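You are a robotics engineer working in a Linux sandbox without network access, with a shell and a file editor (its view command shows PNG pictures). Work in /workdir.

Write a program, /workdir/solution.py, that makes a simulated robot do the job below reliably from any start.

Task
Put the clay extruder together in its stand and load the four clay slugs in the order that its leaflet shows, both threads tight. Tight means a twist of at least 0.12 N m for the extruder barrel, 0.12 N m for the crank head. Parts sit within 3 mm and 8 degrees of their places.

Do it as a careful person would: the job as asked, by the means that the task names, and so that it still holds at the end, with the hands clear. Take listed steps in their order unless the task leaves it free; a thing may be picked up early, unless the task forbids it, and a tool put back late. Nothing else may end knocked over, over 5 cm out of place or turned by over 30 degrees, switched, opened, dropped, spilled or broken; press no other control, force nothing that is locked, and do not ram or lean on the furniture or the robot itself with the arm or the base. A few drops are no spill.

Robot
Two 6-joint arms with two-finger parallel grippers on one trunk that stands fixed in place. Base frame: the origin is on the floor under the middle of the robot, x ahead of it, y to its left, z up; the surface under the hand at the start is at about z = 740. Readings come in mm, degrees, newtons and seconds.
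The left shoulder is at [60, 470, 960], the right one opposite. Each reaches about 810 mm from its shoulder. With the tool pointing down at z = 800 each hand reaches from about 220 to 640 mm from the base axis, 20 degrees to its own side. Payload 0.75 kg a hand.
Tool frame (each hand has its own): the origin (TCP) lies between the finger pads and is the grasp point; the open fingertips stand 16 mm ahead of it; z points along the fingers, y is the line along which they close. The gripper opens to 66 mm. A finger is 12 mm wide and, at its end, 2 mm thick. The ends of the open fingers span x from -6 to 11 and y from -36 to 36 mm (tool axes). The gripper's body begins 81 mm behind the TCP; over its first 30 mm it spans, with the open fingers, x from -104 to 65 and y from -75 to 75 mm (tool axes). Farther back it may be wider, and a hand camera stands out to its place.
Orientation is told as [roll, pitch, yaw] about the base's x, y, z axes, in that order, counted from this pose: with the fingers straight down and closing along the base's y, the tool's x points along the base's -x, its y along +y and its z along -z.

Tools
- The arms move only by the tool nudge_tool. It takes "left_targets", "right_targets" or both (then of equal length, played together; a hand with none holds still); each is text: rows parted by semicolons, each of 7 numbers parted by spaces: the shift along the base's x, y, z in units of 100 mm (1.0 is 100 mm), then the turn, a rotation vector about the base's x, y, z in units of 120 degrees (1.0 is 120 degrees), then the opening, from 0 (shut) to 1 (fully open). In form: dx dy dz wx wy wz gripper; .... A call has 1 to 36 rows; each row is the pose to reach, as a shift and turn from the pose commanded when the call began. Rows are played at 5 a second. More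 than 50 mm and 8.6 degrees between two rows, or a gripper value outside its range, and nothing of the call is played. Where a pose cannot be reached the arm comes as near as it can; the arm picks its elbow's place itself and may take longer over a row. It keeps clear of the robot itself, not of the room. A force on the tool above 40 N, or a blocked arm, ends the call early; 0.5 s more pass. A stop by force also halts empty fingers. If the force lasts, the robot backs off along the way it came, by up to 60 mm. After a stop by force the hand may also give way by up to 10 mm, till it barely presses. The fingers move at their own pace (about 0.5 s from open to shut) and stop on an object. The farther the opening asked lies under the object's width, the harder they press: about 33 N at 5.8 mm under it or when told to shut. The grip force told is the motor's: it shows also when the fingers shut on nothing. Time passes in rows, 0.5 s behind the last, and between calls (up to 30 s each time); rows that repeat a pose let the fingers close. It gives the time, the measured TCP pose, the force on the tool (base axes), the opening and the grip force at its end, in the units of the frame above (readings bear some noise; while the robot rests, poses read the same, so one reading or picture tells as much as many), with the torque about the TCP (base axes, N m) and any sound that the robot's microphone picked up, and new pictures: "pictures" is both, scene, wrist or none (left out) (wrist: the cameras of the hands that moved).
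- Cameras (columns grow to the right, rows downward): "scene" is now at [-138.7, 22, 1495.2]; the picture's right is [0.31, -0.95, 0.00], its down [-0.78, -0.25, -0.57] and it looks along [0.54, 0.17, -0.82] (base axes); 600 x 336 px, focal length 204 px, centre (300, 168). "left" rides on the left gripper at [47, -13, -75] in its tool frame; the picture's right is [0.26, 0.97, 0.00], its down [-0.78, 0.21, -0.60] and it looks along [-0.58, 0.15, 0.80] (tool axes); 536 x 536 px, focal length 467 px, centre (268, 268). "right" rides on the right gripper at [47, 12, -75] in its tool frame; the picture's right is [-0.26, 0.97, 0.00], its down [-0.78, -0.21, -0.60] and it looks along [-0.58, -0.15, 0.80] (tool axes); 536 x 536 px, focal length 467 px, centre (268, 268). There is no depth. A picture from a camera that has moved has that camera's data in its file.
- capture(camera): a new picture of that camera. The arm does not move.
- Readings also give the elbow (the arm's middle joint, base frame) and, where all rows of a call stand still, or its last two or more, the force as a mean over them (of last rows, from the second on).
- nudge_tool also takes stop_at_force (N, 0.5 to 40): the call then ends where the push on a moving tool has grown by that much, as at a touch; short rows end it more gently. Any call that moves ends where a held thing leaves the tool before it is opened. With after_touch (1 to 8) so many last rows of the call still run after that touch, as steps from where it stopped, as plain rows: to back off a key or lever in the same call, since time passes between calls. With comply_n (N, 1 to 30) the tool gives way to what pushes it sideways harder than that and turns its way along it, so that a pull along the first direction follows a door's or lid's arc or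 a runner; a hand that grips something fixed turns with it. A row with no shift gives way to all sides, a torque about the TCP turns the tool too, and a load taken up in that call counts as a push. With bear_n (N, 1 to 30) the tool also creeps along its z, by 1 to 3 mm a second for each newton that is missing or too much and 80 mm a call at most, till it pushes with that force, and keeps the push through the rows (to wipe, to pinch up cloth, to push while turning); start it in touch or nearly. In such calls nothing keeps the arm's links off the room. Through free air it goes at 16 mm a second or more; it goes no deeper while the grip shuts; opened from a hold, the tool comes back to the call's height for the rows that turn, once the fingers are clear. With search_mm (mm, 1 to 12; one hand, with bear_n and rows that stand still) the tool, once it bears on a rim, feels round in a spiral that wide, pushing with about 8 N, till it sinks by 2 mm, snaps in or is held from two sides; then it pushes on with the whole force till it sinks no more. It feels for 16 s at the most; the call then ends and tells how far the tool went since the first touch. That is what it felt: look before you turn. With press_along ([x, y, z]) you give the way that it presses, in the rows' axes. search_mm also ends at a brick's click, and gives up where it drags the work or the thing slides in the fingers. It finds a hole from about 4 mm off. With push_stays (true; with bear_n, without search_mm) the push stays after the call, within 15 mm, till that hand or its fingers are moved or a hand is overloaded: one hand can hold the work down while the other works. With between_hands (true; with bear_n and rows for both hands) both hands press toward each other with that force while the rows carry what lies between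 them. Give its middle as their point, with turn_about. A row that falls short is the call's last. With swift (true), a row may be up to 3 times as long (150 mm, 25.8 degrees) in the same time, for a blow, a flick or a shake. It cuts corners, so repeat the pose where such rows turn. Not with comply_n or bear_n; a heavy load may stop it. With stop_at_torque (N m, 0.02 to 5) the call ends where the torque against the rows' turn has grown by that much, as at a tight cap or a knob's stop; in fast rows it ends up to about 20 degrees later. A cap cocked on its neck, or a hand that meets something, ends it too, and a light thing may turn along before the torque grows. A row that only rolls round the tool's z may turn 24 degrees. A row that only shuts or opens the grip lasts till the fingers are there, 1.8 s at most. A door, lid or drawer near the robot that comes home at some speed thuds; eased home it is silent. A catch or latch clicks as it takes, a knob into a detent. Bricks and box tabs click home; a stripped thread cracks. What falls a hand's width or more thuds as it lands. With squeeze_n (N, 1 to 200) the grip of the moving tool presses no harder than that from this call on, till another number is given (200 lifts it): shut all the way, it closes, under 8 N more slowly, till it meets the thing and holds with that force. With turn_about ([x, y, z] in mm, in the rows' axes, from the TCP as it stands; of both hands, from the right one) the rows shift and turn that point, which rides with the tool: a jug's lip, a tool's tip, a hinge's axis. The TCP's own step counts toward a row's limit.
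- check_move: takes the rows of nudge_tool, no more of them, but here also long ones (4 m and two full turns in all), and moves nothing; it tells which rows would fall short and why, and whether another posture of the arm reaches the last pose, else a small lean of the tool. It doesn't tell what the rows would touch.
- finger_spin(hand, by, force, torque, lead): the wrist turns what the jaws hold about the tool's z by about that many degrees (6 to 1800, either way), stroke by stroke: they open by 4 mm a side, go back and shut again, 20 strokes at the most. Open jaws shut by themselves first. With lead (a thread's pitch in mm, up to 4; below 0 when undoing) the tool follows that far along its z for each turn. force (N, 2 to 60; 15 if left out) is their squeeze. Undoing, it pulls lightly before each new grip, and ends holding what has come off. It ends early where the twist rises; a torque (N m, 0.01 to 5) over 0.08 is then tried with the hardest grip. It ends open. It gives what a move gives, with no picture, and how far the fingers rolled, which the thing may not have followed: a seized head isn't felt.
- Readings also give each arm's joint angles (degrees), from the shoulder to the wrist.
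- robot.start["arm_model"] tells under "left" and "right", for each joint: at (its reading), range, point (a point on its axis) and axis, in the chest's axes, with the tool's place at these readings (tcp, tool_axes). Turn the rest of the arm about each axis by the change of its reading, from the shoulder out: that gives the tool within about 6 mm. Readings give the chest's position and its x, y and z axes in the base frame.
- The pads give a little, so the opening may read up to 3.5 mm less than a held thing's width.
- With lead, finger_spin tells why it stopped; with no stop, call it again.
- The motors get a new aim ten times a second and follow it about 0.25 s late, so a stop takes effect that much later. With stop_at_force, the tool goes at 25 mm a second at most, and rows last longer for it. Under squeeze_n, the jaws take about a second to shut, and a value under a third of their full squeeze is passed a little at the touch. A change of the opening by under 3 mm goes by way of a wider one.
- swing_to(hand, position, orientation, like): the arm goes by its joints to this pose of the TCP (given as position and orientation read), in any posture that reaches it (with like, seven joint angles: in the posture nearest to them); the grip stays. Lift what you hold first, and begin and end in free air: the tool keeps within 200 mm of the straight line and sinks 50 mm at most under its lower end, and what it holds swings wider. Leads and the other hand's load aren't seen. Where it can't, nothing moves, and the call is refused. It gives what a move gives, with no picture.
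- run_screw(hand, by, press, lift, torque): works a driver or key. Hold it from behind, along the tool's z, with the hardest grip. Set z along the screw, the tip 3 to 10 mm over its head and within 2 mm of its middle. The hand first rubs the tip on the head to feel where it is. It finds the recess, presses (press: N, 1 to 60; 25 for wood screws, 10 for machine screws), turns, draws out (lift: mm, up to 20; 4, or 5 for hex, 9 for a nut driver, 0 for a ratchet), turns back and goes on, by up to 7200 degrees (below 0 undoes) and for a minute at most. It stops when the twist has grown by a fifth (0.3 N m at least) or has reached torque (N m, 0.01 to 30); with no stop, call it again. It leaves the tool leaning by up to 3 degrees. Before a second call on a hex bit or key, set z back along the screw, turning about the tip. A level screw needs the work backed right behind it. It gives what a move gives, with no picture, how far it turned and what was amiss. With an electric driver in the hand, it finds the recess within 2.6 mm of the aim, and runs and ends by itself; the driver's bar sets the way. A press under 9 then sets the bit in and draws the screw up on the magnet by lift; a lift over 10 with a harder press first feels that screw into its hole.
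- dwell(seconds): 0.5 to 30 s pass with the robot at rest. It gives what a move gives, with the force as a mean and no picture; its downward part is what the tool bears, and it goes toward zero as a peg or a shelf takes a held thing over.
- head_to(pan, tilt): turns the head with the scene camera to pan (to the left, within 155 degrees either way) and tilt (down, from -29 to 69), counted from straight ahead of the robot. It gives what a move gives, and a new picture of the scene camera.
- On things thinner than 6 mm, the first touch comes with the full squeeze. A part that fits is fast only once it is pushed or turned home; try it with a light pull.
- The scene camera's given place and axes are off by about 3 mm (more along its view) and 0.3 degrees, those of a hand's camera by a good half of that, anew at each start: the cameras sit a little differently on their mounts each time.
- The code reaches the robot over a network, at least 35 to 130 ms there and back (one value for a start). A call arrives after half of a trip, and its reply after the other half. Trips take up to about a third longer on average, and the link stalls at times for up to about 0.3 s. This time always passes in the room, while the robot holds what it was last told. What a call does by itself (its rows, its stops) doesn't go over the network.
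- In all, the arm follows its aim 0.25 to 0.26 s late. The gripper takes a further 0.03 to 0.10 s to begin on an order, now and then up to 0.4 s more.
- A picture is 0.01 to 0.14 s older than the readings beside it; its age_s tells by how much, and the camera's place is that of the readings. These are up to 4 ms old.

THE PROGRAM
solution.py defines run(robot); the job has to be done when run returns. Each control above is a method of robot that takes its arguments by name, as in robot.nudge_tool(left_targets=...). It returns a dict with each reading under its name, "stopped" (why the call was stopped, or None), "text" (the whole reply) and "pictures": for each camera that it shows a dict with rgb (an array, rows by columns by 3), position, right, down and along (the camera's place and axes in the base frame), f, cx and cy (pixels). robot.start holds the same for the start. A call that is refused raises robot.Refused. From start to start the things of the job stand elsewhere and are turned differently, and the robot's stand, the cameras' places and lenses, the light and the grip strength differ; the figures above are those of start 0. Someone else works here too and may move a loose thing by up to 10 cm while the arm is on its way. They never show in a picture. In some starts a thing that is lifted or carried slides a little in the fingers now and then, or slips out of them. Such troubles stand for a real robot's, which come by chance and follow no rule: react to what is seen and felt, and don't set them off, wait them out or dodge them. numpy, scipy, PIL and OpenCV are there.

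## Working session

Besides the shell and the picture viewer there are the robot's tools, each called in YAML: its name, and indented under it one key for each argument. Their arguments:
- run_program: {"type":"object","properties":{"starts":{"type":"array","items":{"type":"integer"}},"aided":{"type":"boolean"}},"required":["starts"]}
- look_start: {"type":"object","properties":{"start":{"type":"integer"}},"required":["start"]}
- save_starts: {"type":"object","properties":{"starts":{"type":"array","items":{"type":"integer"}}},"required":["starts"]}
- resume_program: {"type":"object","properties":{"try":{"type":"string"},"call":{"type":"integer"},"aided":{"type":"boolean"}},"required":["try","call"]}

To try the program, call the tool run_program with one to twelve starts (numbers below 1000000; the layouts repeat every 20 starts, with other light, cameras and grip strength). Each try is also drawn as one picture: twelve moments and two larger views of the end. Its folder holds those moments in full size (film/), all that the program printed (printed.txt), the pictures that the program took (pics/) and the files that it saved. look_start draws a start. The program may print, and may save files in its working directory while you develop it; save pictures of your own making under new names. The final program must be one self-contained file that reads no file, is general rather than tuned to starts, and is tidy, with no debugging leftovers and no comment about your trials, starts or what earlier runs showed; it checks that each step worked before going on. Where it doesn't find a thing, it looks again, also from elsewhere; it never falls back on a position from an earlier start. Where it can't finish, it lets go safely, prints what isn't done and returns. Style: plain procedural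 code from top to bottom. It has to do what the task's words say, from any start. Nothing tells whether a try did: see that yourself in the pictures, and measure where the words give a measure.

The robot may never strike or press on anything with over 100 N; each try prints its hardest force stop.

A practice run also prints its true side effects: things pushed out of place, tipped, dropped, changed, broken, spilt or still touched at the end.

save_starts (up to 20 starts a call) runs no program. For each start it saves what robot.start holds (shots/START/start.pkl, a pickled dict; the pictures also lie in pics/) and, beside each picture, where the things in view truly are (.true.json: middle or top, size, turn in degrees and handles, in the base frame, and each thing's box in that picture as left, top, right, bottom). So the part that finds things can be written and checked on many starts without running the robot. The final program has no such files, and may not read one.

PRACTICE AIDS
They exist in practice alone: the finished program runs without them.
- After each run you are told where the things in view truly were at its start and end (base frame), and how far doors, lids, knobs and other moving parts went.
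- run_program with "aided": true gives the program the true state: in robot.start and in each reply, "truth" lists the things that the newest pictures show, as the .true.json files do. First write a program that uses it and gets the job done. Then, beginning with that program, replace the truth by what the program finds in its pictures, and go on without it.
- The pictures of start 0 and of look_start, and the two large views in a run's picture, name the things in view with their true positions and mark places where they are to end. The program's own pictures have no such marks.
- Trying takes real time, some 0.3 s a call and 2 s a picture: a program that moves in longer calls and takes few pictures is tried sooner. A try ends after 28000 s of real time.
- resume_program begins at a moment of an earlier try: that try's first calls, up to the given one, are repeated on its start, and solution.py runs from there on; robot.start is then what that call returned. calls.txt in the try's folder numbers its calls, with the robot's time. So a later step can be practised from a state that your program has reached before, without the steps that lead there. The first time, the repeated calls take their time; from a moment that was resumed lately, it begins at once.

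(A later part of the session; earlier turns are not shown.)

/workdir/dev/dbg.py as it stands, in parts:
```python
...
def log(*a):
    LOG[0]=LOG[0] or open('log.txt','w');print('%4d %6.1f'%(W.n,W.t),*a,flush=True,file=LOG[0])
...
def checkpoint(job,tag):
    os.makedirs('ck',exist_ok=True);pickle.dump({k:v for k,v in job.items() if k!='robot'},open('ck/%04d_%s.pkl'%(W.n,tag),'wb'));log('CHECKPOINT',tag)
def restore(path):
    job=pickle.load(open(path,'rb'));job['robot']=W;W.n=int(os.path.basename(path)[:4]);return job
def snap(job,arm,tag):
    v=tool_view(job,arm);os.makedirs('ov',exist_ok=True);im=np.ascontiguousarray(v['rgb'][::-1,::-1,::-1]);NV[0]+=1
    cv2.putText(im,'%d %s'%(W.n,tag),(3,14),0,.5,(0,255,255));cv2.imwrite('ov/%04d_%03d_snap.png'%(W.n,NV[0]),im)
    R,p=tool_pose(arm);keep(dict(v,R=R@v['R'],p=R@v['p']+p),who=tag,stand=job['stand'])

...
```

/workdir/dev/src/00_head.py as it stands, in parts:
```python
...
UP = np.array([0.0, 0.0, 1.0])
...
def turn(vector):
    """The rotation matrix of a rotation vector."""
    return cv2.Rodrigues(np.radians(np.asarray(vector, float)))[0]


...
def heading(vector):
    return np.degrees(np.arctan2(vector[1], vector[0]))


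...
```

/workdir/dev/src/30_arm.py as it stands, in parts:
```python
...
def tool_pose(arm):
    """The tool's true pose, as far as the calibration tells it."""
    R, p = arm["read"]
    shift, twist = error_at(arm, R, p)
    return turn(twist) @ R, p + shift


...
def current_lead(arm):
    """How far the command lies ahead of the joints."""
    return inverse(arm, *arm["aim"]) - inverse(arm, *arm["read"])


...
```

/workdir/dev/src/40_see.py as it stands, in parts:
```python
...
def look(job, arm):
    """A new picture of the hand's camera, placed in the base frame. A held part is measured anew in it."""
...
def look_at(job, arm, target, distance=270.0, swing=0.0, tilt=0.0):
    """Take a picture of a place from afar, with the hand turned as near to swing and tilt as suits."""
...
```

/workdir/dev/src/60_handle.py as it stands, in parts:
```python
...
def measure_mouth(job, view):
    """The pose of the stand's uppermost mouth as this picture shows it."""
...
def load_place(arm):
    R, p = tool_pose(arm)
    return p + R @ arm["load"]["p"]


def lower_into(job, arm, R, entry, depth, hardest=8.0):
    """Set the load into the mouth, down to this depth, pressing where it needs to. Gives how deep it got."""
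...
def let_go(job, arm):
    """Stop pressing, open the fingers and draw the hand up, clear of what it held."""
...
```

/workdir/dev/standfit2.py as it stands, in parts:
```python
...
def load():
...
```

```bash
cd /workdir && cat dev/src/40_see.py dev/src/50_find.py
```

```text
# ---------------------------------------------------------------- looking with the hand's camera

ORIGIN = np.eye(3), np.zeros(3)
LOWEST_LOOK = TABLE + 135


def tool_view(job, arm):
    """A new picture of the hand's camera, placed in the tool's frame, with the fingers marked as covered."""
    move(job, arm, [arm["aim"]], pictures="wrist")
    view = make_view(arm["reply"]["pictures"][arm["side"]])
    R, p = arm["read"]
    view["R"], view["p"] = arm["camera"] or (R.T @ view["R"], R.T @ (view["p"] - p))
    if not arm["camera"]:
        find_camera(arm, view)
    cover(view, fingers(max(arm["opening"], 17)), *ORIGIN)
    return view


def find_camera(arm, view):
    """Learn how the camera sits on its mount, from where it sees the open fingertips."""
    view["covered"][int(0.62 * len(view["covered"])):] = 1
    fit = fit_shape(view, fingers(arm["opening"]), *ORIGIN, [1.7] * 3 + [0.17] * 3, 20)
    view["covered"][:] = 0
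    if fit["share"] > 0.6:
        arm["camera"] = view["R"], view["p"] = fit["R"].T @ view["R"], fit["R"].T @ (view["p"] - fit["p"])


def best_fit(view, shape, starts, spread, search):
    fits = [fit_shape(view, shape, R, p, spread, search) for R, p in starts]
    return max(fits, key=lambda fit: fit["share"] * min(fit["count"], 40))


def measure_load(arm, view):
    """Measure how the part sits between the pads now. It may have slid along them, or swung about them."""
    load = arm["load"]
    part = PARTS[load["name"]]
    pivot = load["p"] + load["R"][:, 2] * part["grip"][0]
    shape = raised(part["shape"], -part["grip"][0])
    starts = [(turn([0, swing, 0]) @ load["R"], pivot + shift * load["R"][:, 2])
              for swing, shift in ((0, 0), (0, 3), (0, -3), (-6, 0), (6, 0))]
    fit = best_fit(view, shape, starts, [2.5, 0.4, 2.5, 0.7, 3, 0.7], 10)
    if fit["share"] < 0.45:
        raise Trouble(f"the {load['name']} is not in the fingers as it should be")
    load.update(R=fit["R"], p=fit["p"] - fit["R"][:, 2] * part["grip"][0])
    cover(view, part["shape"], load["R"], load["p"], 4)


def look(job, arm):
    """A new picture of the hand's camera, placed in the base frame. A held part is measured anew in it."""
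    view = tool_view(job, arm)
    if arm["load"]:
        measure_load(arm, view)
    arm["view"] = view
    R, p = tool_pose(arm)
    return dict(view, R=R @ view["R"], p=R @ view["p"] + p)


def look_at(job, arm, target, distance=270.0, swing=0.0, tilt=0.0):
    """Take a picture of a place from afar, with the hand turned as near to swing and tilt as suits."""
    solids, points = obstacles(job, target), hand_points(FULL_OPENING)
    camera = np.array([47, -12 * np.sign(arm["shoulder"][1]), -75])
    sight = np.array([-0.49, 0.12 * np.sign(arm["shoulder"][1]), 0.86])
    choices = []
    for turned, tilted in itertools.product(range(-80, 81, 20), range(-16, 33, 8)):
        R = pointing(outward(arm, target) + turned, tilted)
        p = target - R @ (camera + distance * sight)
        p[2] = max(p[2], LOWEST_LOOK)
        line = np.linspace(target, p + R @ camera, 30)[2:]
        hidden = clearance(solids, line + UP * 6) < 6
        choices.append((min(comfort(arm, solids, points, R, p - UP * SAG), 8) - 6 * hidden
                        - abs(turned - swing) / 40 - abs(tilted - tilt) / 12, R, p))
    score, R, p = max(choices, key=lambda choice: choice[0])
    if score < -6:
        raise Trouble(f"the {arm['side']} hand can't get a view of the place")
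    travel(job, arm, R, p, FULL_OPENING)
    return look(job, arm)


def calibrate(job):
    """Learn how far each joint lies from its reading, and where the stand is, from several views of the stand."""
    state = np.zeros(18)
    cov = np.diag(np.square([1.5, 1.5, 1.5, 3, 3, 3] * 2 + [15, 15, 0.7, 0.1, 0.1, 6]))
    R_given, p_given = job["stand"]
    shape = raised(STAND, -30)
    for first, arm in zip((0, 6), job["arms"]):
        good = 0
        for distance, swing, tilt in ((310, 0, 0), (230, 60, 0), (230, -60, 0), (260, 0, 24), (220, 0, -8),
                                      (300, 40, 8), (300, -40, 8)):
            R, p = job["stand"][0], job["stand"][1] + UP * 30
            view = look_at(job, arm, p, distance, swing, tilt)
            jacobian = forward(arm, inverse(arm, *arm["read"]))[2]
            model = np.c_[np.zeros((6, 12)), np.eye(6)]
            model[:, first:first + 6] = -jacobian
            model[:3, first:first + 6] -= np.radians(np.cross(jacobian[3:].T, p - arm["read"][1])).T
            doubt = model @ cov @ model.T + np.diag(np.square([1, 1, 1, 0.3, 0.3, 0.3]))
            errors = np.random.default_rng(0).multivariate_normal(np.zeros(6), doubt, 10 if good else 40)
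            fit = best_fit(view, shape, [(turn(error[3:]) @ R, p + error[:3]) for error in errors],
                           2 * np.sqrt(np.diag(doubt)) + 1, 20 if good else 45)
            if fit["share"] < 0.5 or not arm["camera"]:
                continue
            gain = cov @ model.T @ np.linalg.inv(doubt + 2 * fit["cov"])
            state += gain @ np.r_[fit["p"] - p, turn_of(fit["R"] @ R.T)]
            cov -= gain @ model @ cov
            job["arms"][0]["offsets"], job["arms"][1]["offsets"] = state[:6].copy(), state[6:12].copy()
            job["stand"] = turn(state[15:]) @ R_given, p_given + state[12:15]
            good += 1
            if good == 5:
                break
        park(job, arm)
        if good < 3:
            raise Trouble(f"the {arm['side']} hand's camera doesn't make out the stand")


# ---------------------------------------------------------------- finding the parts

def scene_view(job, pan=0.0, tilt=56.0):
    """A picture of the head's camera, with both arms out of its way."""
    for arm in job["arms"]:
        park(job, arm)
    return make_view(job["robot"].head_to(pan=pan, tilt=tilt)["pictures"]["scene"])


def survey(job):
    """Find the stand and the leaflet, and read the slugs' order."""
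    for pan, tilt in ((0, 56), (0, 45), (15, 50), (-15, 50), (8, 38), (-8, 62)):
        view = scene_view(job, pan, tilt)
        stand = find_stand(view)
        leaflet = stand and find_leaflet(view, stand[1])
        order = leaflet and read_order(view, leaflet)
        if order:
            job.update(stand=stand, leaflet=leaflet, order=order, area=work_area(stand, leaflet))
            job["clutter"] = clutter(job, view)
            return
    raise Trouble("the stand and its leaflet were not made out")


def fit_part(view, name, R, p, doubt, search, any_turn=False):
    """Fit an upright part near this pose. Its place is least sure along the line of sight."""
    part = PARTS[name]
    turns = range(0, part["period"], 15) if any_turn and part["period"] else [0]
    away = turn(UP * heading(p - view["p"]))[:, 0]
    shifts = (0, -1, 1, -2, 2) if len(turns) == 1 else (0, -1, 1)
    starts = [(turn(UP * angle) @ R, p + shift * doubt * away) for angle in turns for shift in shifts]
    return best_fit(view, part["shape"], starts, [doubt, doubt, 2.5, 0.5, 0.5, 8 if part["period"] else 0], search)


def recognise(job, view, name):
    """The pose of a part in a picture of a hand's camera, or None."""
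    fits = []
    for score, place in spot(job, view, name)[:3]:
        fit = fit_part(view, name, np.eye(3), place + UP * (15 if name == "die" else 0), 9, 16, any_turn=True)
        if fit["share"] > 0.6 and fit["count"] > 20:
            fits.append((fit["share"] + score / 2, fit["R"], fit["p"]))
    return max(fits, key=lambda fit: fit[0])[1:] if fits else None


def nearer_arm(job, place):
    return min(job["arms"], key=lambda arm: np.linalg.norm((place - arm["shoulder"])[:2]))


def places_to_look(job, name):
    """Where a part may be: as the head's camera shows it, where it was last seen, then all over the table."""
    known = job["places"].pop(name, None)
    view = scene_view(job)
    job["clutter"] = clutter(job, view)
    cover(view, assembly(job), *job["stand"], 0)
    for other, pose in job["places"].items():
        if other in ("crank", "barrel"):
            cover(view, PARTS[other]["shape"], *pose, 1)
    spotted = [place for _, place in spot(job, view, name)[:3]]
    return spotted[:1] + ([known[1]] if known else []) + spotted[1:] + [
        job["stand"][1] + [x, y, 0] for y in (0, 150, -150, 300, -300) for x in (110, -20, -150)]


def locate(job, name):
    """Find a part and note its pose, as a hand's camera sees it in the middle of its picture."""
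    for place in places_to_look(job, name):
        for _ in range(2):
            arm = take_turn(job, nearer_arm(job, place))
            pose = recognise(job, look_at(job, arm, place + UP * PARTS[name]["height"] / 2), name)
            if not pose:
                break
            if np.linalg.norm(pose[1] - place) < 45:
                job["places"][name] = pose
                return
            place = pose[1]
    raise Trouble(f"the {name} was not found")


def take_turn(job, arm):
    """Have the other arm make room for this one."""
    park(job, job["arms"][arm is job["arms"][0]])
    return arm
```

```bash
cd /workdir && cat dev/src/60_handle.py dev/dbg.py dev/e1.py dev/build.py dev/lg.sh dev/ov.py
```

```text
# ---------------------------------------------------------------- picking up and putting in

SOCKET_TOP = 50.75
NOZZLE_SEAT = 41.0
BARREL_SEAT = 50.0


def assembly(job):
    """The stand with those parts in it that show from outside."""
    return joined([STAND] + [raised(PARTS[name]["shape"], z) for name, z in job["seats"].items()])


def mouth(job):
    """The uppermost part in the stand, with its origin in the mouth that takes the next one, and that mouth's height."""
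    name, seat = list(job["seats"].items())[-1] if job["seats"] else (None, 0)
    shape, top = (PARTS[name]["shape"], PARTS[name]["height"]) if name else (STAND, SOCKET_TOP)
    return raised(shape, -top), seat + top


def grip_pose(name, p, yaw, tilt):
    """The tool's pose for gripping an upright part that stands at p."""
    height, ahead = PARTS[name]["grip"]
    R = pointing(yaw, tilt)
    return R, p + UP * height - R @ [PAD_X, 0, ahead]


def best_yaw(arm, name, solids, points, R, p, tilt, period):
    """The yaw at which the hand best holds a part at this pose, and how well that suits."""
    middle = outward(arm, p)
    first = middle + wrapped(heading(R[:, 1]) - middle, period) if period else middle
    yaws = [yaw for yaw in first + np.arange(-12, 13) * (period or 10) if abs(yaw - middle) <= 120]
    return max((comfort(arm, solids, points, *grip_pose(name, p, yaw, tilt)) - abs(yaw - middle) / 90, yaw) for yaw in yaws)


def plan(job, name):
    """Choose the arm, the hand's tilt, and its yaws for picking a part up and for putting it in."""
    part = PARTS[name]
    R, p = job["places"][name]
    entry = job["stand"][1] + UP * mouth(job)[1]
    round_part, round_stand = obstacles(job, p), obstacles(job, entry)
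    points = hand_points(part["width"] + 18)
    plans = []
    for arm, tilt in itertools.product(job["arms"], range(0, 45, 4)):
        picking, pick_yaw = best_yaw(arm, name, round_part, points, R, p, tilt, part["period"])
        putting, put_yaw = best_yaw(arm, name, round_stand, points, job["stand"][0], entry + UP * 15, tilt,
                                    60 if name == "nozzle" else 0)
        plans.append((min(picking, putting) - tilt / 8, dict(arm=arm, tilt=tilt, pick_yaw=pick_yaw, put_yaw=put_yaw,
                                                             comfort=min(picking, putting))))
    return max(plans, key=lambda plan: plan[0])[1]


def set_fingers(job, arm, opening, **options):
    move(job, arm, [arm["aim"]] * 2, opening, **options)


def rise(job, arm, height):
    """Lift the tool straight up, with no more pressing."""
    pose = tool_pose(arm)
    glide(job, arm, *lifted(arm, pose, pose[1][2] + height), lead=arm["lead"])


def pick(job, arm, name, yaw, tilt):
    """Grip a part and lift it."""
    part = PARTS[name]
    R_part, p_part = job["places"][name]
    R, p = grip_pose(name, p_part, yaw, tilt)
    back = -R[:, 2] * (part["height"] - part["grip"][0] + 16 - part["grip"][1] + 16)
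    travel(job, arm, *lifted(arm, (R, p + back), p[2] + back[2] + 35), FULL_OPENING)
    steer(job, arm, R, p + back, 3, 5)
    fit = fit_part(look(job, arm), name, R_part, p_part, 4, 25)
    if fit["share"] < 0.5 or np.linalg.norm(fit["p"] - p_part) > 15:
        raise Trouble(f"the {name} is no longer where it was")
    job["places"][name] = fit["R"], fit["p"]
    R, p = grip_pose(name, fit["p"], yaw + heading((fit["R"] @ R_part.T)[:, 0]), tilt)
    arm["asked"] = part["width"] + 18
    steer(job, arm, R, p + back / 2, 2, 4)
    steer(job, arm, R, p, 0.8, 1.0)
    set_fingers(job, arm, 0, squeeze_n=part["squeeze"])
    if not -4.5 < arm["opening"] - part["width"] < 2:
        raise Trouble(f"the fingers did not close on the {name}")
    R, p = tool_pose(arm)
    arm["load"] = dict(name=name, R=R.T @ fit["R"], p=R.T @ (fit["p"] - p) * [1, 0, 1])
    del job["places"][name]
    rise(job, arm, 25)
    look(job, arm)


def holding_pose(arm, R, p):
    """The tool's pose that holds its load at p, upright in the frame R, with the pads closing along that frame's y."""
    load = arm["load"]
    up = load["R"][:, 2]
    sideways = np.array([0, 1, 0]) - up * up[1]
    sideways /= np.linalg.norm(sideways)
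    R_tool = R @ np.array([np.cross(sideways, up), sideways, up])
    return R_tool, p - R_tool @ load["p"]


def measure_mouth(job, view):
    """The pose of the stand's uppermost mouth as this picture shows it."""
    top, height = mouth(job)
    R, p = job["stand"][0], job["stand"][1] + UP * height
    shifts = [np.zeros(3)] + [3 * sign * axis for axis in np.eye(3) for sign in (1, -1)]
    whole = best_fit(view, raised(assembly(job), -height), [(R, p + shift) for shift in shifts], [3, 3, 3, 1, 1, 1.5], 16)
    fit = fit_shape(view, top, whole["R"], whole["p"], [1, 1, 0.5, 0, 0, 1.5])
    if fit["share"] < 0.45 or fit["count"] < 20:
        raise Trouble("the extruder doesn't show as it should")
    return fit["R"], fit["p"]


def hover(job, arm, yaw):
    """Bring the load over the mouth, as little to one side as lets the camera see it, and measure both."""
    entry = job["stand"][1] + UP * mouth(job)[1]
    rim = entry + loop(15, 0)
    choices = []
    for x, y in itertools.product(range(-30, 31, 5), repeat=2):
        R, p = holding_pose(arm, turn(UP * yaw), entry + turn(UP * yaw) @ [x, y, 16])
        seen = visible(arm["view"], project(arm["view"], (rim - p) @ R)).mean()
        choices.append((min(seen, 0.85) - np.hypot(x, y) / 70 + min(slack(arm, R, p) - 3, 0) / 10, R, p))
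    _, R, p = max(choices, key=lambda choice: choice[0])
    travel(job, arm, *lifted(arm, (R, p), p[2] + 35))
    steer(job, arm, R, p, 2.5, 4)
    return measure_mouth(job, look(job, arm))


def load_place(arm):
    R, p = tool_pose(arm)
    return p + R @ arm["load"]["p"]


def lower_into(job, arm, R, entry, depth, hardest=8.0):
    """Set the load into the mouth, down to this depth, pressing where it needs to. Gives how deep it got."""
    foot = arm["load"]["p"]
    steer(job, arm, *holding_pose(arm, R, entry + R[:, 2] * 9), 1.5, 3, foot)
    steer(job, arm, *holding_pose(arm, R, entry + R[:, 2] * max(2.5, -depth)), 0.6, 1.3, foot)
    R_tool, press = tool_pose(arm)[0], 0.0
    while press <= hardest and load_place(arm)[2] > entry[2] - depth + 0.8:
        before = load_place(arm)[2]
        place = entry + R[:, 2] * max(before - entry[2] - 2.5, -depth)
        glide(job, arm, R_tool, place - R_tool @ foot, lead=arm["lead"], press=press)
        if before - load_place(arm)[2] < 0.7:
            press += max(0.5, press)
    return entry[2] - load_place(arm)[2]


def let_go(job, arm):
    """Stop pressing, open the fingers and draw the hand up, clear of what it held."""
    part = PARTS[arm["load"]["name"]]
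    glide(job, arm, *tool_pose(arm), lead=arm["lead"] - [0, 0.5, 0, 0, 0, 0])
    arm["load"] = None
    set_fingers(job, arm, part["width"] + 14, squeeze_n=200)
    rise(job, arm, part["height"] - part["grip"][0] + 25)


def fingertip_room(arm):
    """How far the load's foot sticks out under the lowest corner of the fingertips."""
    load = arm["load"]
    return min((np.array([x, 0, 16]) - load["p"]) @ load["R"][:, 2] for x in (PAD_X - 6, PAD_X + 6))


def put_in(job, arm, name, yaw):
    """Put a part that needs no screwing into the mouth."""
    R_mouth, entry = hover(job, arm, yaw)
    R = R_mouth @ turn(UP * (yaw - heading(R_mouth[:, 0])))
    if name == "nozzle":
        held = R_mouth.T @ holding_pose(arm, R, entry)[0] @ arm["load"]["R"]
        R = R @ turn(-UP * wrapped(heading(held[:, 0]), 60))
    depth = fingertip_room(arm) - 1.5
    if lower_into(job, arm, R, entry, depth) < depth - 2:
        raise Trouble(f"the {name} did not go in")
    let_go(job, arm)
    if name == "nozzle":
        job["seats"][name] = NOZZLE_SEAT
import pickle,os,time,sys
np.set_printoptions(precision=1,suppress=True,linewidth=220)
class Wrap:
    def __init__(s,robot): s.r=robot;s.start=robot.start;s.Refused=robot.Refused;s.n=0;s.t=0;s.last=robot.start
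    def __getattr__(s,name):
        f=getattr(s.r,name)
        def g(**k):
            s.n+=1;r=f(**k);s.t=r.get('clock',s.t);s.last=r
            if r.get('stopped'): log('STOP',name,r['stopped'])
            known=('clock','left_','right_','chest','head pan','stops so','left joints','right joints')
            extra=[l for l in r['text'].splitlines() if l.strip() and not l.startswith(known)]
            if extra: log('TEXT',name,' | '.join(extra)[:400])
            return r
        return g
W=None;NV=[0]
LOG=[None]
def log(*a):
    LOG[0]=LOG[0] or open('log.txt','w');print('%4d %6.1f'%(W.n,W.t),*a,flush=True,file=LOG[0])
def fitstr(f): return 'share %.2f n %d p %s r %s sd %s'%(f['share'],f['count'],f['p'],turn_of(f['R']),np.sqrt(np.diag(f['cov'])))
_make_view=make_view
def make_view(pic):
    v=_make_view(pic);v['rgb']=np.asarray(pic['rgb']);return v
def overlay(v,shape,R,p,tag):
    P,uv,n,o=edge_points(v,shape,R,p);im=np.ascontiguousarray(v['rgb'][::-1,::-1,::-1]);uv=535-uv;size=400
    im=(255*(im/255.)**.75).astype(np.uint8)
    c,hf=((uv.min(0)+uv.max(0))/2,np.ptp(uv,axis=0).max()/2+25) if len(uv) else (np.array([268,268]),268)
    s=size/(2*hf);M=np.array([[s,0,-(c[0]-hf)*s],[0,s,-(c[1]-hf)*s]]);o=cv2.warpAffine(im,M,(size,size),flags=cv2.INTER_CUBIC)
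    for u in uv: cv2.circle(o,tuple(int(x) for x in M@np.r_[u,1]*8),8,(0,0,255),-1,cv2.LINE_AA,3)
    NV[0]+=1;cv2.putText(o,'%d %s'%(W.n,tag),(3,14),0,.5,(0,255,255));os.makedirs('ov',exist_ok=True);cv2.imwrite('ov/%04d_%03d_%s.png'%(W.n,NV[0],tag.split()[0]),o)
def keep(v,**k):
    os.makedirs('views',exist_ok=True)
    pickle.dump(dict({a:b for a,b in v.items() if a!='smooth'},**k),open('views/%04d_%03d.pkl'%(W.n,NV[0]),'wb'))
_best_fit=best_fit
def best_fit(view,shape,starts,spread,search):
    f=_best_fit(view,shape,starts,spread,search);who=sys._getframe(1).f_code.co_name
    log('  fit',who,fitstr(f),'from',starts[0][1]);overlay(view,shape,f['R'],f['p'],who+' %.2f'%f['share']);keep(view,who=who,fit=f,start=starts[0],shape=shape)
    return f
_steer=steer;_move=move;TR=[None]
def move(job,arm,poses,*a,**k):
    _move(job,arm,poses,*a,**k)
    if TR[0]: TR[0]()
def steer(job,arm,R,p,near=0.5,level=1.0,point=np.zeros(3),*a,**k):
    out=[]
    def note():
        Rn,pn=tool_pose(arm);m=p+R@point-pn-Rn@point;out.append('%.1f,%.1f,%.1f/%.1f'%(*m,np.linalg.norm(turn_of(R@Rn.T))))
    note();TR[0]=note
    try: return _steer(job,arm,R,p,near,level,point,*a,**k)
    finally: TR[0]=None;log('  steer',near,level,' '.join(out),'| lead',current_lead(arm))
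def brief(x):
    if isinstance(x,dict): return x['side'] if 'side' in x else '' if 'robot' in x or 'smooth' in x else '{'+' '.join('%s=%s'%(k,brief(v)) for k,v in x.items())+'}'
    if isinstance(x,np.ndarray): return 'R'+str(turn_of(x)) if x.shape==(3,3) else str(x)
    if isinstance(x,(tuple,list)): return '('+' '.join(brief(v) for v in x[:6])+')'
    if isinstance(x,float): return '%.2f'%x
    return str(x)
def traced(name,before=False):
    f=globals()[name]
    def g(*a,**k):
        if before: log(name,*[brief(x) for x in a])
        try: r=f(*a,**k)
        except Trouble as e: log(name,'TROUBLE',e);raise
        if not before: log(' ',name,*([] if before else [brief(x) for x in a]),'->',brief(r))
        return r
    globals()[name]=g
_lower_into=lower_into
def lower_into(job,arm,R,entry,*a,**k):
    global glide
    g=glide;out=[]
    def glide(job,arm,*b,**kk):
        g(job,arm,*b,**kk)
        if 'press' in kk: out.append('%g:%.1f,%.1f,%.1f'%(kk['press'],*(load_place(arm)-entry)))
    try: return _lower_into(job,arm,R,entry,*a,**k)
    finally: glide=g;log('  down',' '.join(out))
_rise=rise
def rise(job,arm,h):
    p=tool_pose(arm)[1];_rise(job,arm,h);log('  rise',h,tool_pose(arm)[1]-p)
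for _n in('plan','measure_mouth','lower_into','recognise','fingertip_room'): traced(_n)
for _n in('locate','pick','put_in','let_go','look_at'): traced(_n,True)
_set_fingers=set_fingers
def set_fingers(job,arm,opening,**k):
    _set_fingers(job,arm,opening,**k);log('  fingers',opening,'->',arm['opening'],arm['reply'][arm['side']+'_grasp_force'])
def checkpoint(job,tag):
    os.makedirs('ck',exist_ok=True);pickle.dump({k:v for k,v in job.items() if k!='robot'},open('ck/%04d_%s.pkl'%(W.n,tag),'wb'));log('CHECKPOINT',tag)
def restore(path):
    job=pickle.load(open(path,'rb'));job['robot']=W;W.n=int(os.path.basename(path)[:4]);return job
def snap(job,arm,tag):
    v=tool_view(job,arm);os.makedirs('ov',exist_ok=True);im=np.ascontiguousarray(v['rgb'][::-1,::-1,::-1]);NV[0]+=1
    cv2.putText(im,'%d %s'%(W.n,tag),(3,14),0,.5,(0,255,255));cv2.imwrite('ov/%04d_%03d_snap.png'%(W.n,NV[0]),im)
    R,p=tool_pose(arm);keep(dict(v,R=R@v['R'],p=R@v['p']+p),who=tag,stand=job['stand'])

def guarded(body):
    def run(robot):
        global W;W=Wrap(robot)
        try: body(W)
        except Exception as e:
            import traceback;log(traceback.format_exc());print('EXC',repr(e))
    return run

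CALLS=[]
_play=play
def play(job,arm,poses,*a,**k):
    before=arm['aim'];r=_play(job,arm,poses,*a,**k);rp=arm['reply'];sd=arm['side']
    CALLS.append(dict(n=W.n,t=W.t,side=sd,rows=len(poses),qc=inverse(arm,*poses[-1]),qr=inverse(arm,*arm['read']),qj=np.delete(rp[sd+'_joint angles'],2),aim=poses[-1],read=arm['read'],true=tool_pose(arm),
        F=rp[sd+'_force'],T=rp[sd+'_torque'],op=arm['opening'],stopped=r,tag=TAG[0],load=arm['load'] and dict(arm['load'])))
    with open('calls.pkl','ab') as f: pickle.dump(CALLS[-1],f)
    return r
TAG=['']
@guarded
def run(robot):
    job=dict(robot=robot,arms=[new_arm(robot.start,s) for s in('left','right')],stand=None,places={},seats={},clutter=[])
    survey(job);log('stand',brief(job['stand']),job['order'])
    calibrate(job);log('stand',brief(job['stand']),[a['offsets'] for a in job['arms']],[brief(a['camera']) for a in job['arms']])
    checkpoint(job,'calibrated')
    for name in('crank','barrel'): locate(job,name)
    for name in('nozzle','die','barrel'):
        checkpoint(job,name)
        locate(job,name);c=plan(job,name);arm=take_turn(job,c['arm'])
        pick(job,arm,name,c['pick_yaw'],c['tilt'])
        if name=='barrel': break
        put_in(job,arm,name,c['put_yaw']);snap(job,arm,'after')
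        look_at(job,arm,job['stand'][1]+UP*55,190,0,-8);snap(job,arm,'after')
    checkpoint(job,'held')
    hover(job,arm,c['put_yaw'])
    checkpoint(job,'hover')
import sys,glob
src=''.join(open(f).read() for f in sorted(glob.glob('/workdir/dev/src/*.py')))
for extra in sys.argv[1:]: src+='\n\n'+open(extra).read()
open('/workdir/solution.py','w').write(src)
compile(src,'solution.py','exec');print(len(src.splitlines()),'lines')
#!/bin/bash
# lg.sh run from to : compact log
awk -v a=${2:-0} -v b=${3:-99999} '$1+0>=a && $1+0<=b' /workdir/runs/$1*/log.txt | grep -v 'look_at\|fit calibrate\|fit fit_part\|^  File\|^    [a-zA-Z~^]\|recognise\|^ *[~^]*$' | sed -e 's/ sd \[[^]]*\]//; s/ from \[[^]]*\]//; s/| lead.*//; s/  */ /g; s/\[ /[/g; s/ \]/]/g' | cut -c1-${W:-250}
import sys,glob,cv2,numpy as np
# ov.py run cols size pattern...   (pattern: glob on file name, or a-b call range)
run,cols,size=sys.argv[1],int(sys.argv[2]),int(sys.argv[3]);fs=[]
for r in run.split(','):
  al=sorted(glob.glob('/workdir/runs/%s*/ov/*.png'%r))
  for a in sys.argv[4:] or ['*']:
    if a[0].isdigit() and '-' in a:
        lo,hi=map(int,a.split('-'));fs+=[f for f in al if lo<=int(f.split('/')[-1][:4])<=hi]
    elif a.isdigit(): fs+=[f for f in al if int(f.split('/')[-1][:4])==int(a)]
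    else: fs+=[f for f in al if a=='*' or a in f.split('/')[-1]]
T=[cv2.resize(cv2.imread(f),(size,size),interpolation=cv2.INTER_AREA) for f in fs];print(len(T))
while len(T)%cols:T.append(T[0]*0)
cv2.imwrite('/workdir/view/tmp.png',np.vstack([np.hstack(T[k:k+cols]) for k in range(0,len(T),cols)]))
```

```bash
cd /workdir && ls runs | tail -8 && ls runs/012_start0 runs/012_start0/ck runs/012_start11/ck runs/012_start2/ck && dev/lg.sh 012_start0 | tail -70
```

```text
010_start11
010_start2
011_start1
011_start4
011_start5
012_start0
012_start11
012_start2
runs/012_start0:
calls.pkl
calls.txt
ck
film
film.png
log.txt
ov
pics
printed.txt
solution.py
views

runs/012_start0/ck:
0025_calibrated.pkl
0032_nozzle.pkl
0078_die.pkl
0114_barrel.pkl
0137_held.pkl
0141_hover.pkl

runs/012_start11/ck:
0025_calibrated.pkl
0035_nozzle.pkl
0084_die.pkl
0120_barrel.pkl
0136_held.pkl
0139_hover.pkl

runs/012_start2/ck:
0025_calibrated.pkl
0032_nozzle.pkl
0079_die.pkl
0118_barrel.pkl
0140_held.pkl
 3 6.7 stand (R[0. 0. 1.2] [420. -9.9 740.]) ['purple', 'white', 'pink', 'black']
 25 77.2 stand (R[-0.1 -0.1 0.9] [423.9 -9.9 739.7]) [array([-0.2, -0.9, 1.2, 2. , 0.7, -1.5]), array([0.1, -0.1, -0.4, 1.9, -0.4, 1.])] ['(R[-31.1 -24. 72.1] [48.7 -14.3 -78.])', '(R[-25.6 -33.5 100.7] [47.1 11.9 -77.1])']
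 25 77.2 CHECKPOINT calibrated
 25 77.2 locate crank
 28 82.5 locate barrel
 32 96.1 CHECKPOINT nozzle
 32 96.1 locate nozzle
 36 106.7 plan nozzle -> {arm=left tilt=40 pick_yaw=-70.50 put_yaw=-89.13 comfort=9.46}
 36 106.7 pick left nozzle -70.50 40
 38 112.2 steer 3 5 4.1,-0.5,-34.0/1.6 -0.1,-1.7,-3.7/0.3 
 41 115.2 steer 2 4 -0.0,-12.9,-9.7/0.2 1.4,-2.6,-0.7/0.4 -0.4,-0.8,-0.9/0.6 
 47 120.6 steer 0.8 1.0 2.1,-8.1,-10.1/0.6 -0.7,-0.0,-2.9/0.8 1.2,2.7,-1.2/0.4 -0.6,2.8,-3.4/0.4 -1.6,2.6,-4.4/0.6 -1.1,0.5,-2.2/0.1 0.1,-0.7,-0.1/0.4 
 48 121.8 fingers 0 -> 31.1 32.3
 49 123.0 rise 25 [1.4 0.9 21.6]
 50 123.8 fit measure_load share 0.90 n 226 p [2. -0.1 16.3] r [-104.2 -104.4 36.8]
 50 123.8 put_in left nozzle -89.13
 54 129.0 steer 2.5 4 1.6,-4.9,-9.3/3.0 2.7,0.1,-0.9/0.7 3.3,-0.0,0.4/0.7 0.9,-0.3,0.6/0.4 
 55 129.8 fit measure_load share 0.88 n 225 p [2.3 -0.1 15.9] r [-104.2 -104.2 36.9]
 55 129.8 fit measure_mouth share 0.91 n 505 p [420.8 -12.1 793.3] r [-0.1 0.7 0.1]
 55 129.8 measure_mouth -> (R[-0.1 0.7 0.1] [420.8 -12.2 793.3])
 55 129.8 fingertip_room left -> 5.69
 57 132.3 steer 1.5 3 -2.7,1.7,-3.1/1.2 -1.6,2.6,-2.2/0.7 -1.0,0.3,0.1/0.3 
 66 139.8 steer 0.6 1.3 -1.1,0.3,-6.4/0.3 -0.5,-1.0,-1.5/0.3 0.3,-1.3,1.2/0.6 0.8,-0.5,1.9/0.3 0.7,-0.8,2.1/0.3 0.4,-1.0,1.8/0.3 1.4,0.4,1.1/0.2 1.2,0.5,0.7/0.1 0.4,2.0,-0.8/0.7 0.3,1.6,-0.6/0.5 
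 71 144.9 down 0:-0.7,-0.2,1.6 0:0.2,1.3,-1.4 0:0.4,0.8,-1.8 0.5:-0.0,0.7,-2.2 1:0.1,0.1,-3.7
 71 144.9 lower_into left R[-0.6 0.5 -89.7] [420.8 -12.2 793.3] 4.19 -> 3.72
 71 144.9 let_go left
 73 147.6 fingers 46 -> 45.9 0.0
 74 149.0 rise 33 [0.2 3.5 29.]
 78 155.1 CHECKPOINT die
 78 155.1 locate die
 82 164.2 plan die -> {arm=right tilt=4 pick_yaw=-31.22 put_yaw=51.66 comfort=9.33}
 82 164.2 pick right die -31.22 4
 84 169.8 steer 3 5 5.9,0.5,-38.1/0.8 -2.3,0.5,-4.2/0.3 
 87 173.0 steer 2 4 -2.6,-2.3,-12.4/0.3 -2.2,-1.9,-5.4/0.5 0.3,-0.2,-1.5/0.2 
 94 179.2 steer 0.8 1.0 0.9,-0.6,-11.6/0.2 1.8,0.7,-1.1/0.2 2.8,1.6,2.1/0.6 -0.9,0.6,-2.1/0.4 -1.9,-0.1,-3.5/0.5 -1.8,-0.5,-3.2/0.5 -1.2,-0.8,-2.0/0.3 -0.0,-0.2,0.9/0.2 
 95 181.2 fingers 0 -> 23.9 12.1
 96 182.6 rise 25 [-0.6 -0.1 25.]
 97 183.4 fit measure_load share 1.00 n 77 p [3. 0. 11.1] r [-47.6 -169.7 1.7]
 97 183.4 put_in right die 51.66
 101 191.6 steer 2.5 4 4.6,7.2,-35.0/1.2 -1.3,-0.8,-4.6/0.8 1.1,1.4,4.1/0.6 -0.5,-0.8,-1.7/0.2 
 102 192.4 fit measure_load share 0.99 n 78 p [3.1 0. 11.1] r [-47.7 -169.8 1.8]
 102 192.4 fit measure_mouth share 0.82 n 623 p [424. -9.9 800.6] r [-0.6 0. 0.9]
 102 192.4 measure_mouth -> (R[-0.6 0. 0.6] [423.7 -9.9 801.4])
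 102 192.4 fingertip_room right -> -5.62
 103 194.4 steer 1.5 3 -10.4,-13.3,-8.0/0.9 0.6,-1.2,-1.9/0.6 
 107 198.0 steer 0.6 1.3 0.6,-1.2,-3.8/0.6 1.4,2.1,0.4/0.5 0.4,-0.4,1.4/0.3 1.5,-0.0,0.8/0.1 0.2,0.1,-0.7/0.1 
 107 198.0 down 
 107 198.0 lower_into right R[-0.5 0.3 51.7] [423.7 -9.9 801.4] -7.12 -> -7.86
 107 198.0 let_go right
 109 200.0 fingers 38.6 -> 38.7 0.0
 110 201.7 rise 29.3 [0.2 -3.4 26.8]
 114 206.2 CHECKPOINT barrel
 114 206.2 locate barrel
 118 215.8 plan barrel -> {arm=right tilt=8 pick_yaw=32.77 put_yaw=51.66 comfort=10.00}
 118 215.8 pick right barrel 32.77 8
 121 221.2 steer 3 5 1.2,4.0,-34.3/1.2 -2.3,-2.2,-4.0/0.4 -0.4,-0.3,0.4/0.3 
 125 225.2 steer 2 4 3.8,1.3,-23.8/0.3 4.7,0.8,2.2/1.4 0.3,-3.2,2.6/0.5 -0.1,-0.8,2.9/0.3 
 134 233.1 steer 0.8 1.0 2.9,1.2,-22.3/0.3 2.1,3.0,-1.1/0.6 0.0,1.8,0.2/0.4 -1.3,1.0,0.2/0.2 -1.1,0.5,0.0/0.2 -0.4,-0.8,0.1/0.1 -0.6,-0.7,1.4/0.2 0.3,-0.4,1.3/0.2 0.2,-1.3,-0.2/0.2 0.5,-1.2,-0.4/0.2 
 135 234.3 fingers 0 -> 26.6 32.7
 136 235.5 rise 25 [-1.8 -1.5 20.]
 137 236.3 fit measure_load share 0.90 n 280 p [2.3 0.2 7.9] r [48.5 -165.3 -4.6]
 137 236.3 CHECKPOINT held
 140 241.1 steer 2.5 4 4.6,7.2,-7.7/3.2 -0.7,-0.9,-5.4/0.4 -0.8,-0.3,-3.8/0.5 
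 141 241.9 fit measure_load share 0.88 n 280 p [2.2 0.1 8.] r [48.5 -165.3 -4.6]
 141 241.9 fit measure_mouth share 0.95 n 378 p [423.8 -10. 800.1] r [-0.5 0.1 1.]
 141 241.9 measure_mouth -> (R[-0.5 0.1 0.5] [423.7 -9.9 800.4])
 141 241.9 CHECKPOINT hover
```

View /workdir/start0/pics/000_scene.png

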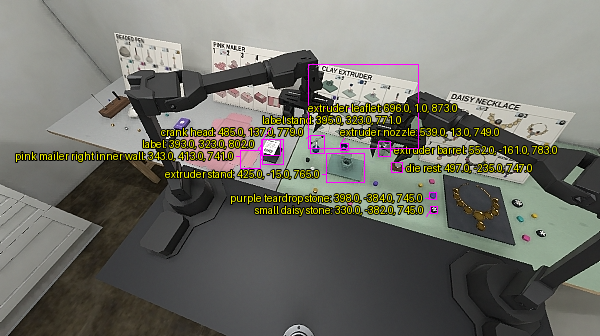

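```bash
cd /workdir && ls shots/0 && python3 -c "
import json
d=json.load(open('shots/0/pics/000_scene.true.json')) if __import__('os').path.exists('shots/0/pics/000_scene.true.json') else None
print(json.dumps(d)[:4000])
"; ls shots/0/*
```

```text
pics
start.pkl
{"time_s": 0.0, "things": [{"name": "extruder nozzle", "centre": [539.0, 13.0, 749.0], "size": [37.0, 32.0, 18.0], "yaw": 169.0, "tilt": 0, "foot_top_z": [740.0, 758.0], "box": [340, 143, 348, 150]}, {"name": "die disc", "centre": [497.0, -235.0, 757.0], "size": [25.0, 25.0, 4.0], "yaw": -88.0, "tilt": 0, "foot_top_z": [755.0, 759.0]}, {"name": "purple clay slug", "centre": [379.0, -153.0, 747.0], "size": [19.0, 19.0, 15.0], "yaw": -7.0, "tilt": 0, "foot_top_z": [740.0, 755.0]}, {"name": "white clay slug", "centre": [370.0, 121.0, 747.0], "size": [19.0, 19.0, 15.0], "yaw": -46.0, "tilt": 0, "foot_top_z": [740.0, 755.0]}, {"name": "black clay slug", "centre": [413.0, 156.0, 747.0], "size": [19.0, 19.0, 15.0], "yaw": -100.0, "tilt": 0, "foot_top_z": [740.0, 755.0]}, {"name": "extruder barrel", "centre": [552.0, -161.0, 783.0], "size": [28.0, 28.0, 85.0], "yaw": -97.0, "tilt": 0, "foot_top_z": [740.0, 825.0], "box": [378, 141, 390, 156]}, {"name": "crank head", "centre": [485.0, 137.0, 779.0], "size": [34.0, 74.0, 79.0], "yaw": 54.0, "tilt": 0, "foot_top_z": [740.0, 819.0], "box": [310, 135, 324, 153]}, {"name": "extruder stand", "centre": [425.0, -15.0, 765.0], "size": [150.0, 110.0, 51.0], "yaw": -90.0, "tilt": 0, "foot_top_z": [740.0, 791.0], "box": [326, 153, 364, 182]}, {"name": "label", "centre": [393.0, 323.0, 802.0], "size": [60.0, 80.0, 0.0], "yaw": -90.0, "tilt": 0, "foot_top_z": [802.0, 803.0], "box": [261, 139, 280, 155]}, {"name": "die rest", "centre": [497.0, -235.0, 747.0], "size": [50.0, 40.0, 15.0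], "yaw": -88.0, "tilt": 0, "foot_top_z": [740.0, 755.0], "box": [391, 162, 402, 172]}, {"name": "oval teal stone", "centre": [365.0, -335.0, 745.0], "size": [16.0, 23.0, 11.0], "yaw": -90.0, "tilt": 0, "foot_top_z": [740.0, 751.0]}, {"name": "label stand", "centre": [395.0, 323.0, 771.0], "size": [70.0, 90.0, 62.0], "yaw": -90.0, "tilt": 0, "foot_top_z": [740.0, 802.0], "box": [262, 139, 283, 164]}, {"name": "small daisy stone", "centre": [330.0, -382.0, 745.0], "size": [25.0, 25.0, 11.0], "yaw": -70.0, "tilt": 0, "foot_top_z": [740.0, 751.0], "box": [430, 206, 437, 213]}, {"name": "purple teardrop stone", "centre": [398.0, -384.0, 745.0], "size": [23.0, 30.0, 11.0], "yaw": -115.0, "tilt": 0, "foot_top_z": [740.0, 751.0], "box": [429, 192, 436, 199]}, {"name": "pink mailer right inner wall", "centre": [343.0, 413.0, 741.0], "handles": [[343.0, 392.0, 741.0]], "moves": "turns", "axis": [-1.0, 0.0, 0.0], "pivot": [343.0, 441.0, 741.0], "now": -0.0, "shut_open": [90.0, 0.0], "box": [240, 150, 260, 168]}, {"name": "extruder leaflet", "centre": [696.0, 1.0, 873.0], "size": [420.0, 193.0, 265.0], "yaw": -93.0, "tilt": 0, "foot_top_z": [740.0, 1005.0], "box": [308, 64, 418, 148]}]}
shots/0/start.pkl

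shots/0/pics:
000_left.json
000_left.png
000_left.true.json
000_right.json
000_right.png
000_right.true.json
000_scene.json
000_scene.png
000_scene.true.json
```

```bash
cd /workdir && dev/lg.sh 012_start11 118 | tail -70; ls view | head -50; tail -5 runs/012_start11/calls.txt | cut -c1-300
```

```text
 120 211.5 CHECKPOINT barrel
 120 211.5 locate barrel
 124 220.7 plan barrel -> {arm=left tilt=16 pick_yaw=-44.63 put_yaw=-59.39 comfort=10.00}
 124 220.7 pick left barrel -44.63 16
 126 225.4 steer 3 5 3.0,-1.2,-42.0/0.7 -0.6,-0.7,-3.1/0.6 
 129 228.3 steer 2 4 4.0,-5.8,-25.5/0.6 3.4,-4.9,1.1/1.0 -0.5,0.0,0.2/0.4 
 133 231.6 steer 0.8 1.0 4.5,-4.9,-24.4/0.4 0.1,-0.3,-3.2/0.1 -1.8,1.2,-0.8/0.3 -2.0,1.5,-0.7/0.4 -0.5,0.3,-0.1/0.2 
 134 233.3 fingers 0 -> 26.6 32.6
 135 234.7 rise 25 [-1.7 0.9 23.7]
 136 235.4 fit measure_load share 0.79 n 296 p [2.3 -0.2 7.3] r [-63. -153.6 8.2]
 136 235.4 CHECKPOINT held
 138 239.9 steer 2.5 4 2.4,-14.6,-33.9/0.9 1.1,0.3,-0.9/0.8 
 139 240.7 fit measure_load share 0.86 n 297 p [2.3 -0.2 7.3] r [-62.9 -153.7 8.3]
 139 240.7 fit measure_mouth share 0.88 n 457 p [373.9 -61.8 800.7] r [0.1 0.5 0.6]
 139 240.7 measure_mouth -> (R[0.1 0.5 -0.4] [373.7 -61.7 801.3])
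 139 240.7 CHECKPOINT hover
a.png
scenes0.png
scenes1.png
tmp.png
wr0.png
wr1.png
135 234.7 s nudge_tool
136 235.4 s nudge_tool
137 238.6 s nudge_tool
138 239.9 s nudge_tool
139 240.7 s nudge_tool
```

```bash
cd /workdir && sed -i 's/^NOZZLE_SEAT = 41.0/NOZZLE_SEAT = 42.0/' dev/src/60_handle.py && cat > dev/e3.py <<'EOF'
def state(arm,tag):
    r=arm['reply'];s=arm['side']
    log(tag,'foot',load_place(arm) if arm['load'] else tool_pose(arm)[1],'F',np.array(r[s+'_force']),'T',r[s+'_torque'],'lead',current_lead(arm),'op',arm['opening'])
@guarded
def run(robot):
    job=restore('/workdir/runs/012_start0/ck/0141_hover.pkl');job['seats']['nozzle']=42.
    arm=[a for a in job['arms'] if a['load']][0]
    R_mouth,entry=measure_mouth(job,look(job,arm))
    R=R_mouth@turn(UP*(51.66-heading(R_mouth[:,0])))
    lower_into(job,arm,R,entry,10,4);state(arm,'in')
    look(job,arm);state(arm,'in');snap(job,arm,'in')
    job['entry']=R_mouth,entry
    checkpoint(job,'in')
    let_go(job,arm);snap(job,arm,'after')
    job['seats']['barrel']=55.
    look_at(job,arm,job['stand'][1]+UP*90,230,0,24);snap(job,arm,'after')
EOF
python3 dev/build.py dev/dbg.py dev/e3.py
```

```text
1187 lines
```

resume_program:
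  try: "012_start0"
  call: 141

```text
start 0: the program ran to its end; ended at 273 s after 32 calls; force stops 0; side effects: none; picture: runs/013_start0/film.png
truly, at the start (base frame, mm): extruder nozzle middle [539.0, 13.0, 749.0], turned 169.0 degrees; die disc middle [497.0, -235.0, 757.0], turned -88.0 degrees; purple clay slug middle [379.0, -153.0, 747.0], turned -7.0 degrees; white clay slug middle [370.0, 121.0, 747.0], turned -46.0 degrees; black clay slug middle [413.0, 156.0, 747.0], turned -100.0 degrees; extruder barrel middle [552.0, -161.0, 783.0], turned -97.0 degrees; crank head middle [485.0, 137.0, 779.0], turned 54.0 degrees; extruder stand middle [425.0, -15.0, 765.0], turned -90.0 degrees; label middle [393.0, 323.0, 802.0], turned -90.0 degrees; die rest middle [497.0, -235.0, 747.0], turned -88.0 degrees; oval teal stone middle [365.0, -335.0, 745.0], turned -90.0 degrees; label stand middle [395.0, 323.0, 771.0], turned -90.0 degrees; small daisy stone middle [330.0, -382.0, 745.0], turned -70.0 degrees; purple teardrop stone middle [398.0, -384.0, 745.0], turned -115.0 degrees; pink mailer right inner wall middle [343.0, 413.0, 741.0], turned to -0.0 degrees (shut 90.0, open 0.0); extruder leaflet middle [696.0, 1.0, 873.0], turned -93.0 degrees
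truly, at the end (base frame, mm): extruder nozzle middle [425.0, -15.0, 791.0], turned 150.0 degrees; white clay slug middle [370.0, 121.0, 747.0], turned -46.0 degrees; black clay slug middle [413.0, 156.0, 747.0], turned -100.0 degrees; extruder barrel middle [425.0, -15.0, 838.0], turned -85.0 degrees; crank head middle [485.0, 137.0, 779.0], turned 54.0 degrees; extruder stand middle [425.0, -15.0, 765.0], turned -90.0 degrees; label middle [393.0, 323.0, 802.0], turned -90.0 degrees; pink mailer right outer wall middle [343.0, 475.0, 741.0], turned to -0.0 degrees (shut 90.0, open 0.0); die rest middle [497.0, -235.0, 747.0], turned -88.0 degrees; pink mailer right inner wall middle [343.0, 413.0, 741.0], turned to -0.0 degrees (shut 90.0, open 0.0); pink mailer right front ear middle [265.0, 484.0, 741.0], turned to -0.0 degrees (shut 90.0, open 0.0); pink mailer right back ear middle [421.0, 484.0, 741.0], turned to 0.0 degrees (shut 90.0, open 0.0); label stand middle [395.0, 323.0, 771.0], turned -90.0 degrees; pink mailer middle [343.0, 585.0, 741.0], turned -90.0 degrees; pink mailer front wall middle [263.0, 585.0, 741.0], turned to 0.0 degrees (shut 90.0, open 0.0); pink mailer back wall middle [423.0, 585.0, 741.0], turned to -0.0 degrees (shut 90.0, open 0.0)
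truly, parts that move: pink mailer right inner wall turns from 90 (shut) to 0 (open) degrees: -0 at the start, -0 to -0 on the way, -0 at the end; pink mailer right outer wall turns from 90 (shut) to 0 (open) degrees: -0 at the start, -0 to -0 on the way, -0 at the end; pink mailer right front ear turns from 90 (shut) to 0 (open) degrees: -0 at the start, -0 to -0 on the way, -0 at the end; pink mailer right back ear turns from 90 (shut) to 0 (open) degrees: 0 at the start, 0 to 0 on the way, 0 at the end; pink mailer front wall turns from 90 (shut) to 0 (open) degrees: 0 at the start, 0 to 0 on the way, 0 at the end; pink mailer back wall turns from 90 (shut) to 0 (open) degrees: -0 at the start, -0 to -0 on the way, -0 at the end
```

```bash
cd /workdir && dev/lg.sh 013_start0; python3 dev/ov.py 013_start0 3 430 snap
```

```text
 142 241.3 fit measure_load share 0.88 n 280 p [4.3 0.1 9.4] r [48.6 -165.2 -3.2]
 142 241.3 fit measure_mouth share 0.94 n 373 p [423.4 -10. 801.] r [-0.3 0.3 1.1]
 142 241.3 measure_mouth -> (R[-0.3 0.3 0.8] [423.5 -10. 800.8])
 148 247.6 steer 1.5 3 1.0,-0.2,-5.2/1.3 2.5,4.1,7.6/0.8 1.1,2.0,3.5/0.5 -1.7,-2.5,-5.2/0.5 -0.1,-2.8,-1.8/0.4 1.4,-0.8,-0.4/0.1 1.0,0.9,-0.8/0.3 
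 157 255.5 steer 0.6 1.3 1.0,0.9,-7.3/0.3 -0.6,0.1,0.4/0.2 -0.6,0.9,2.1/0.1 0.5,2.3,2.7/0.4 0.5,1.0,0.2/0.3 -1.6,-1.5,0.5/0.4 1.1,0.9,0.1/0.3 0.1,-0.5,-1.5/0.1 -0.0,-0.8,-1.9/0.1 -1.4,-2.1,0.0/0.6 
 164 262.4 down 0:0.0,-0.1,-0.4 0:-0.2,-0.5,-3.2 0:0.0,0.1,-3.2 0.5:0.2,0.2,-3.3 1:0.2,0.3,-3.2 2:0.3,0.3,-3.2 4:0.4,0.2,-3.3
 164 262.4 lower_into right R[-0.2 0.4 51.7] [423.5 -10. 800.8] 10 4 -> 3.32
 164 262.4 in foot [424. -9.8 797.5] F [3.4 3.6 20.3] T [0.17, 0.07, -0.02] lead [0.1 2.6 0.4 -0.4 -0.1 0.3] op 27.0
 165 263.2 fit measure_load share 0.91 n 282 p [4.4 0.2 9.3] r [48.2 -164.2 -3.9]
 165 263.2 in foot [423.2 -10.9 797.6] F [3. 3.8 18.9] T [0.12, 0.1, -0.01] lead [0.1 2.6 0.4 -0.4 -0.1 0.3] op 27.0
 166 264.3 CHECKPOINT in
 166 264.3 let_go right
 168 266.4 fingers 42 -> 42.0 0.0
 169 268.2 rise 51 [-1.1 -1.5 47.1]
3
```

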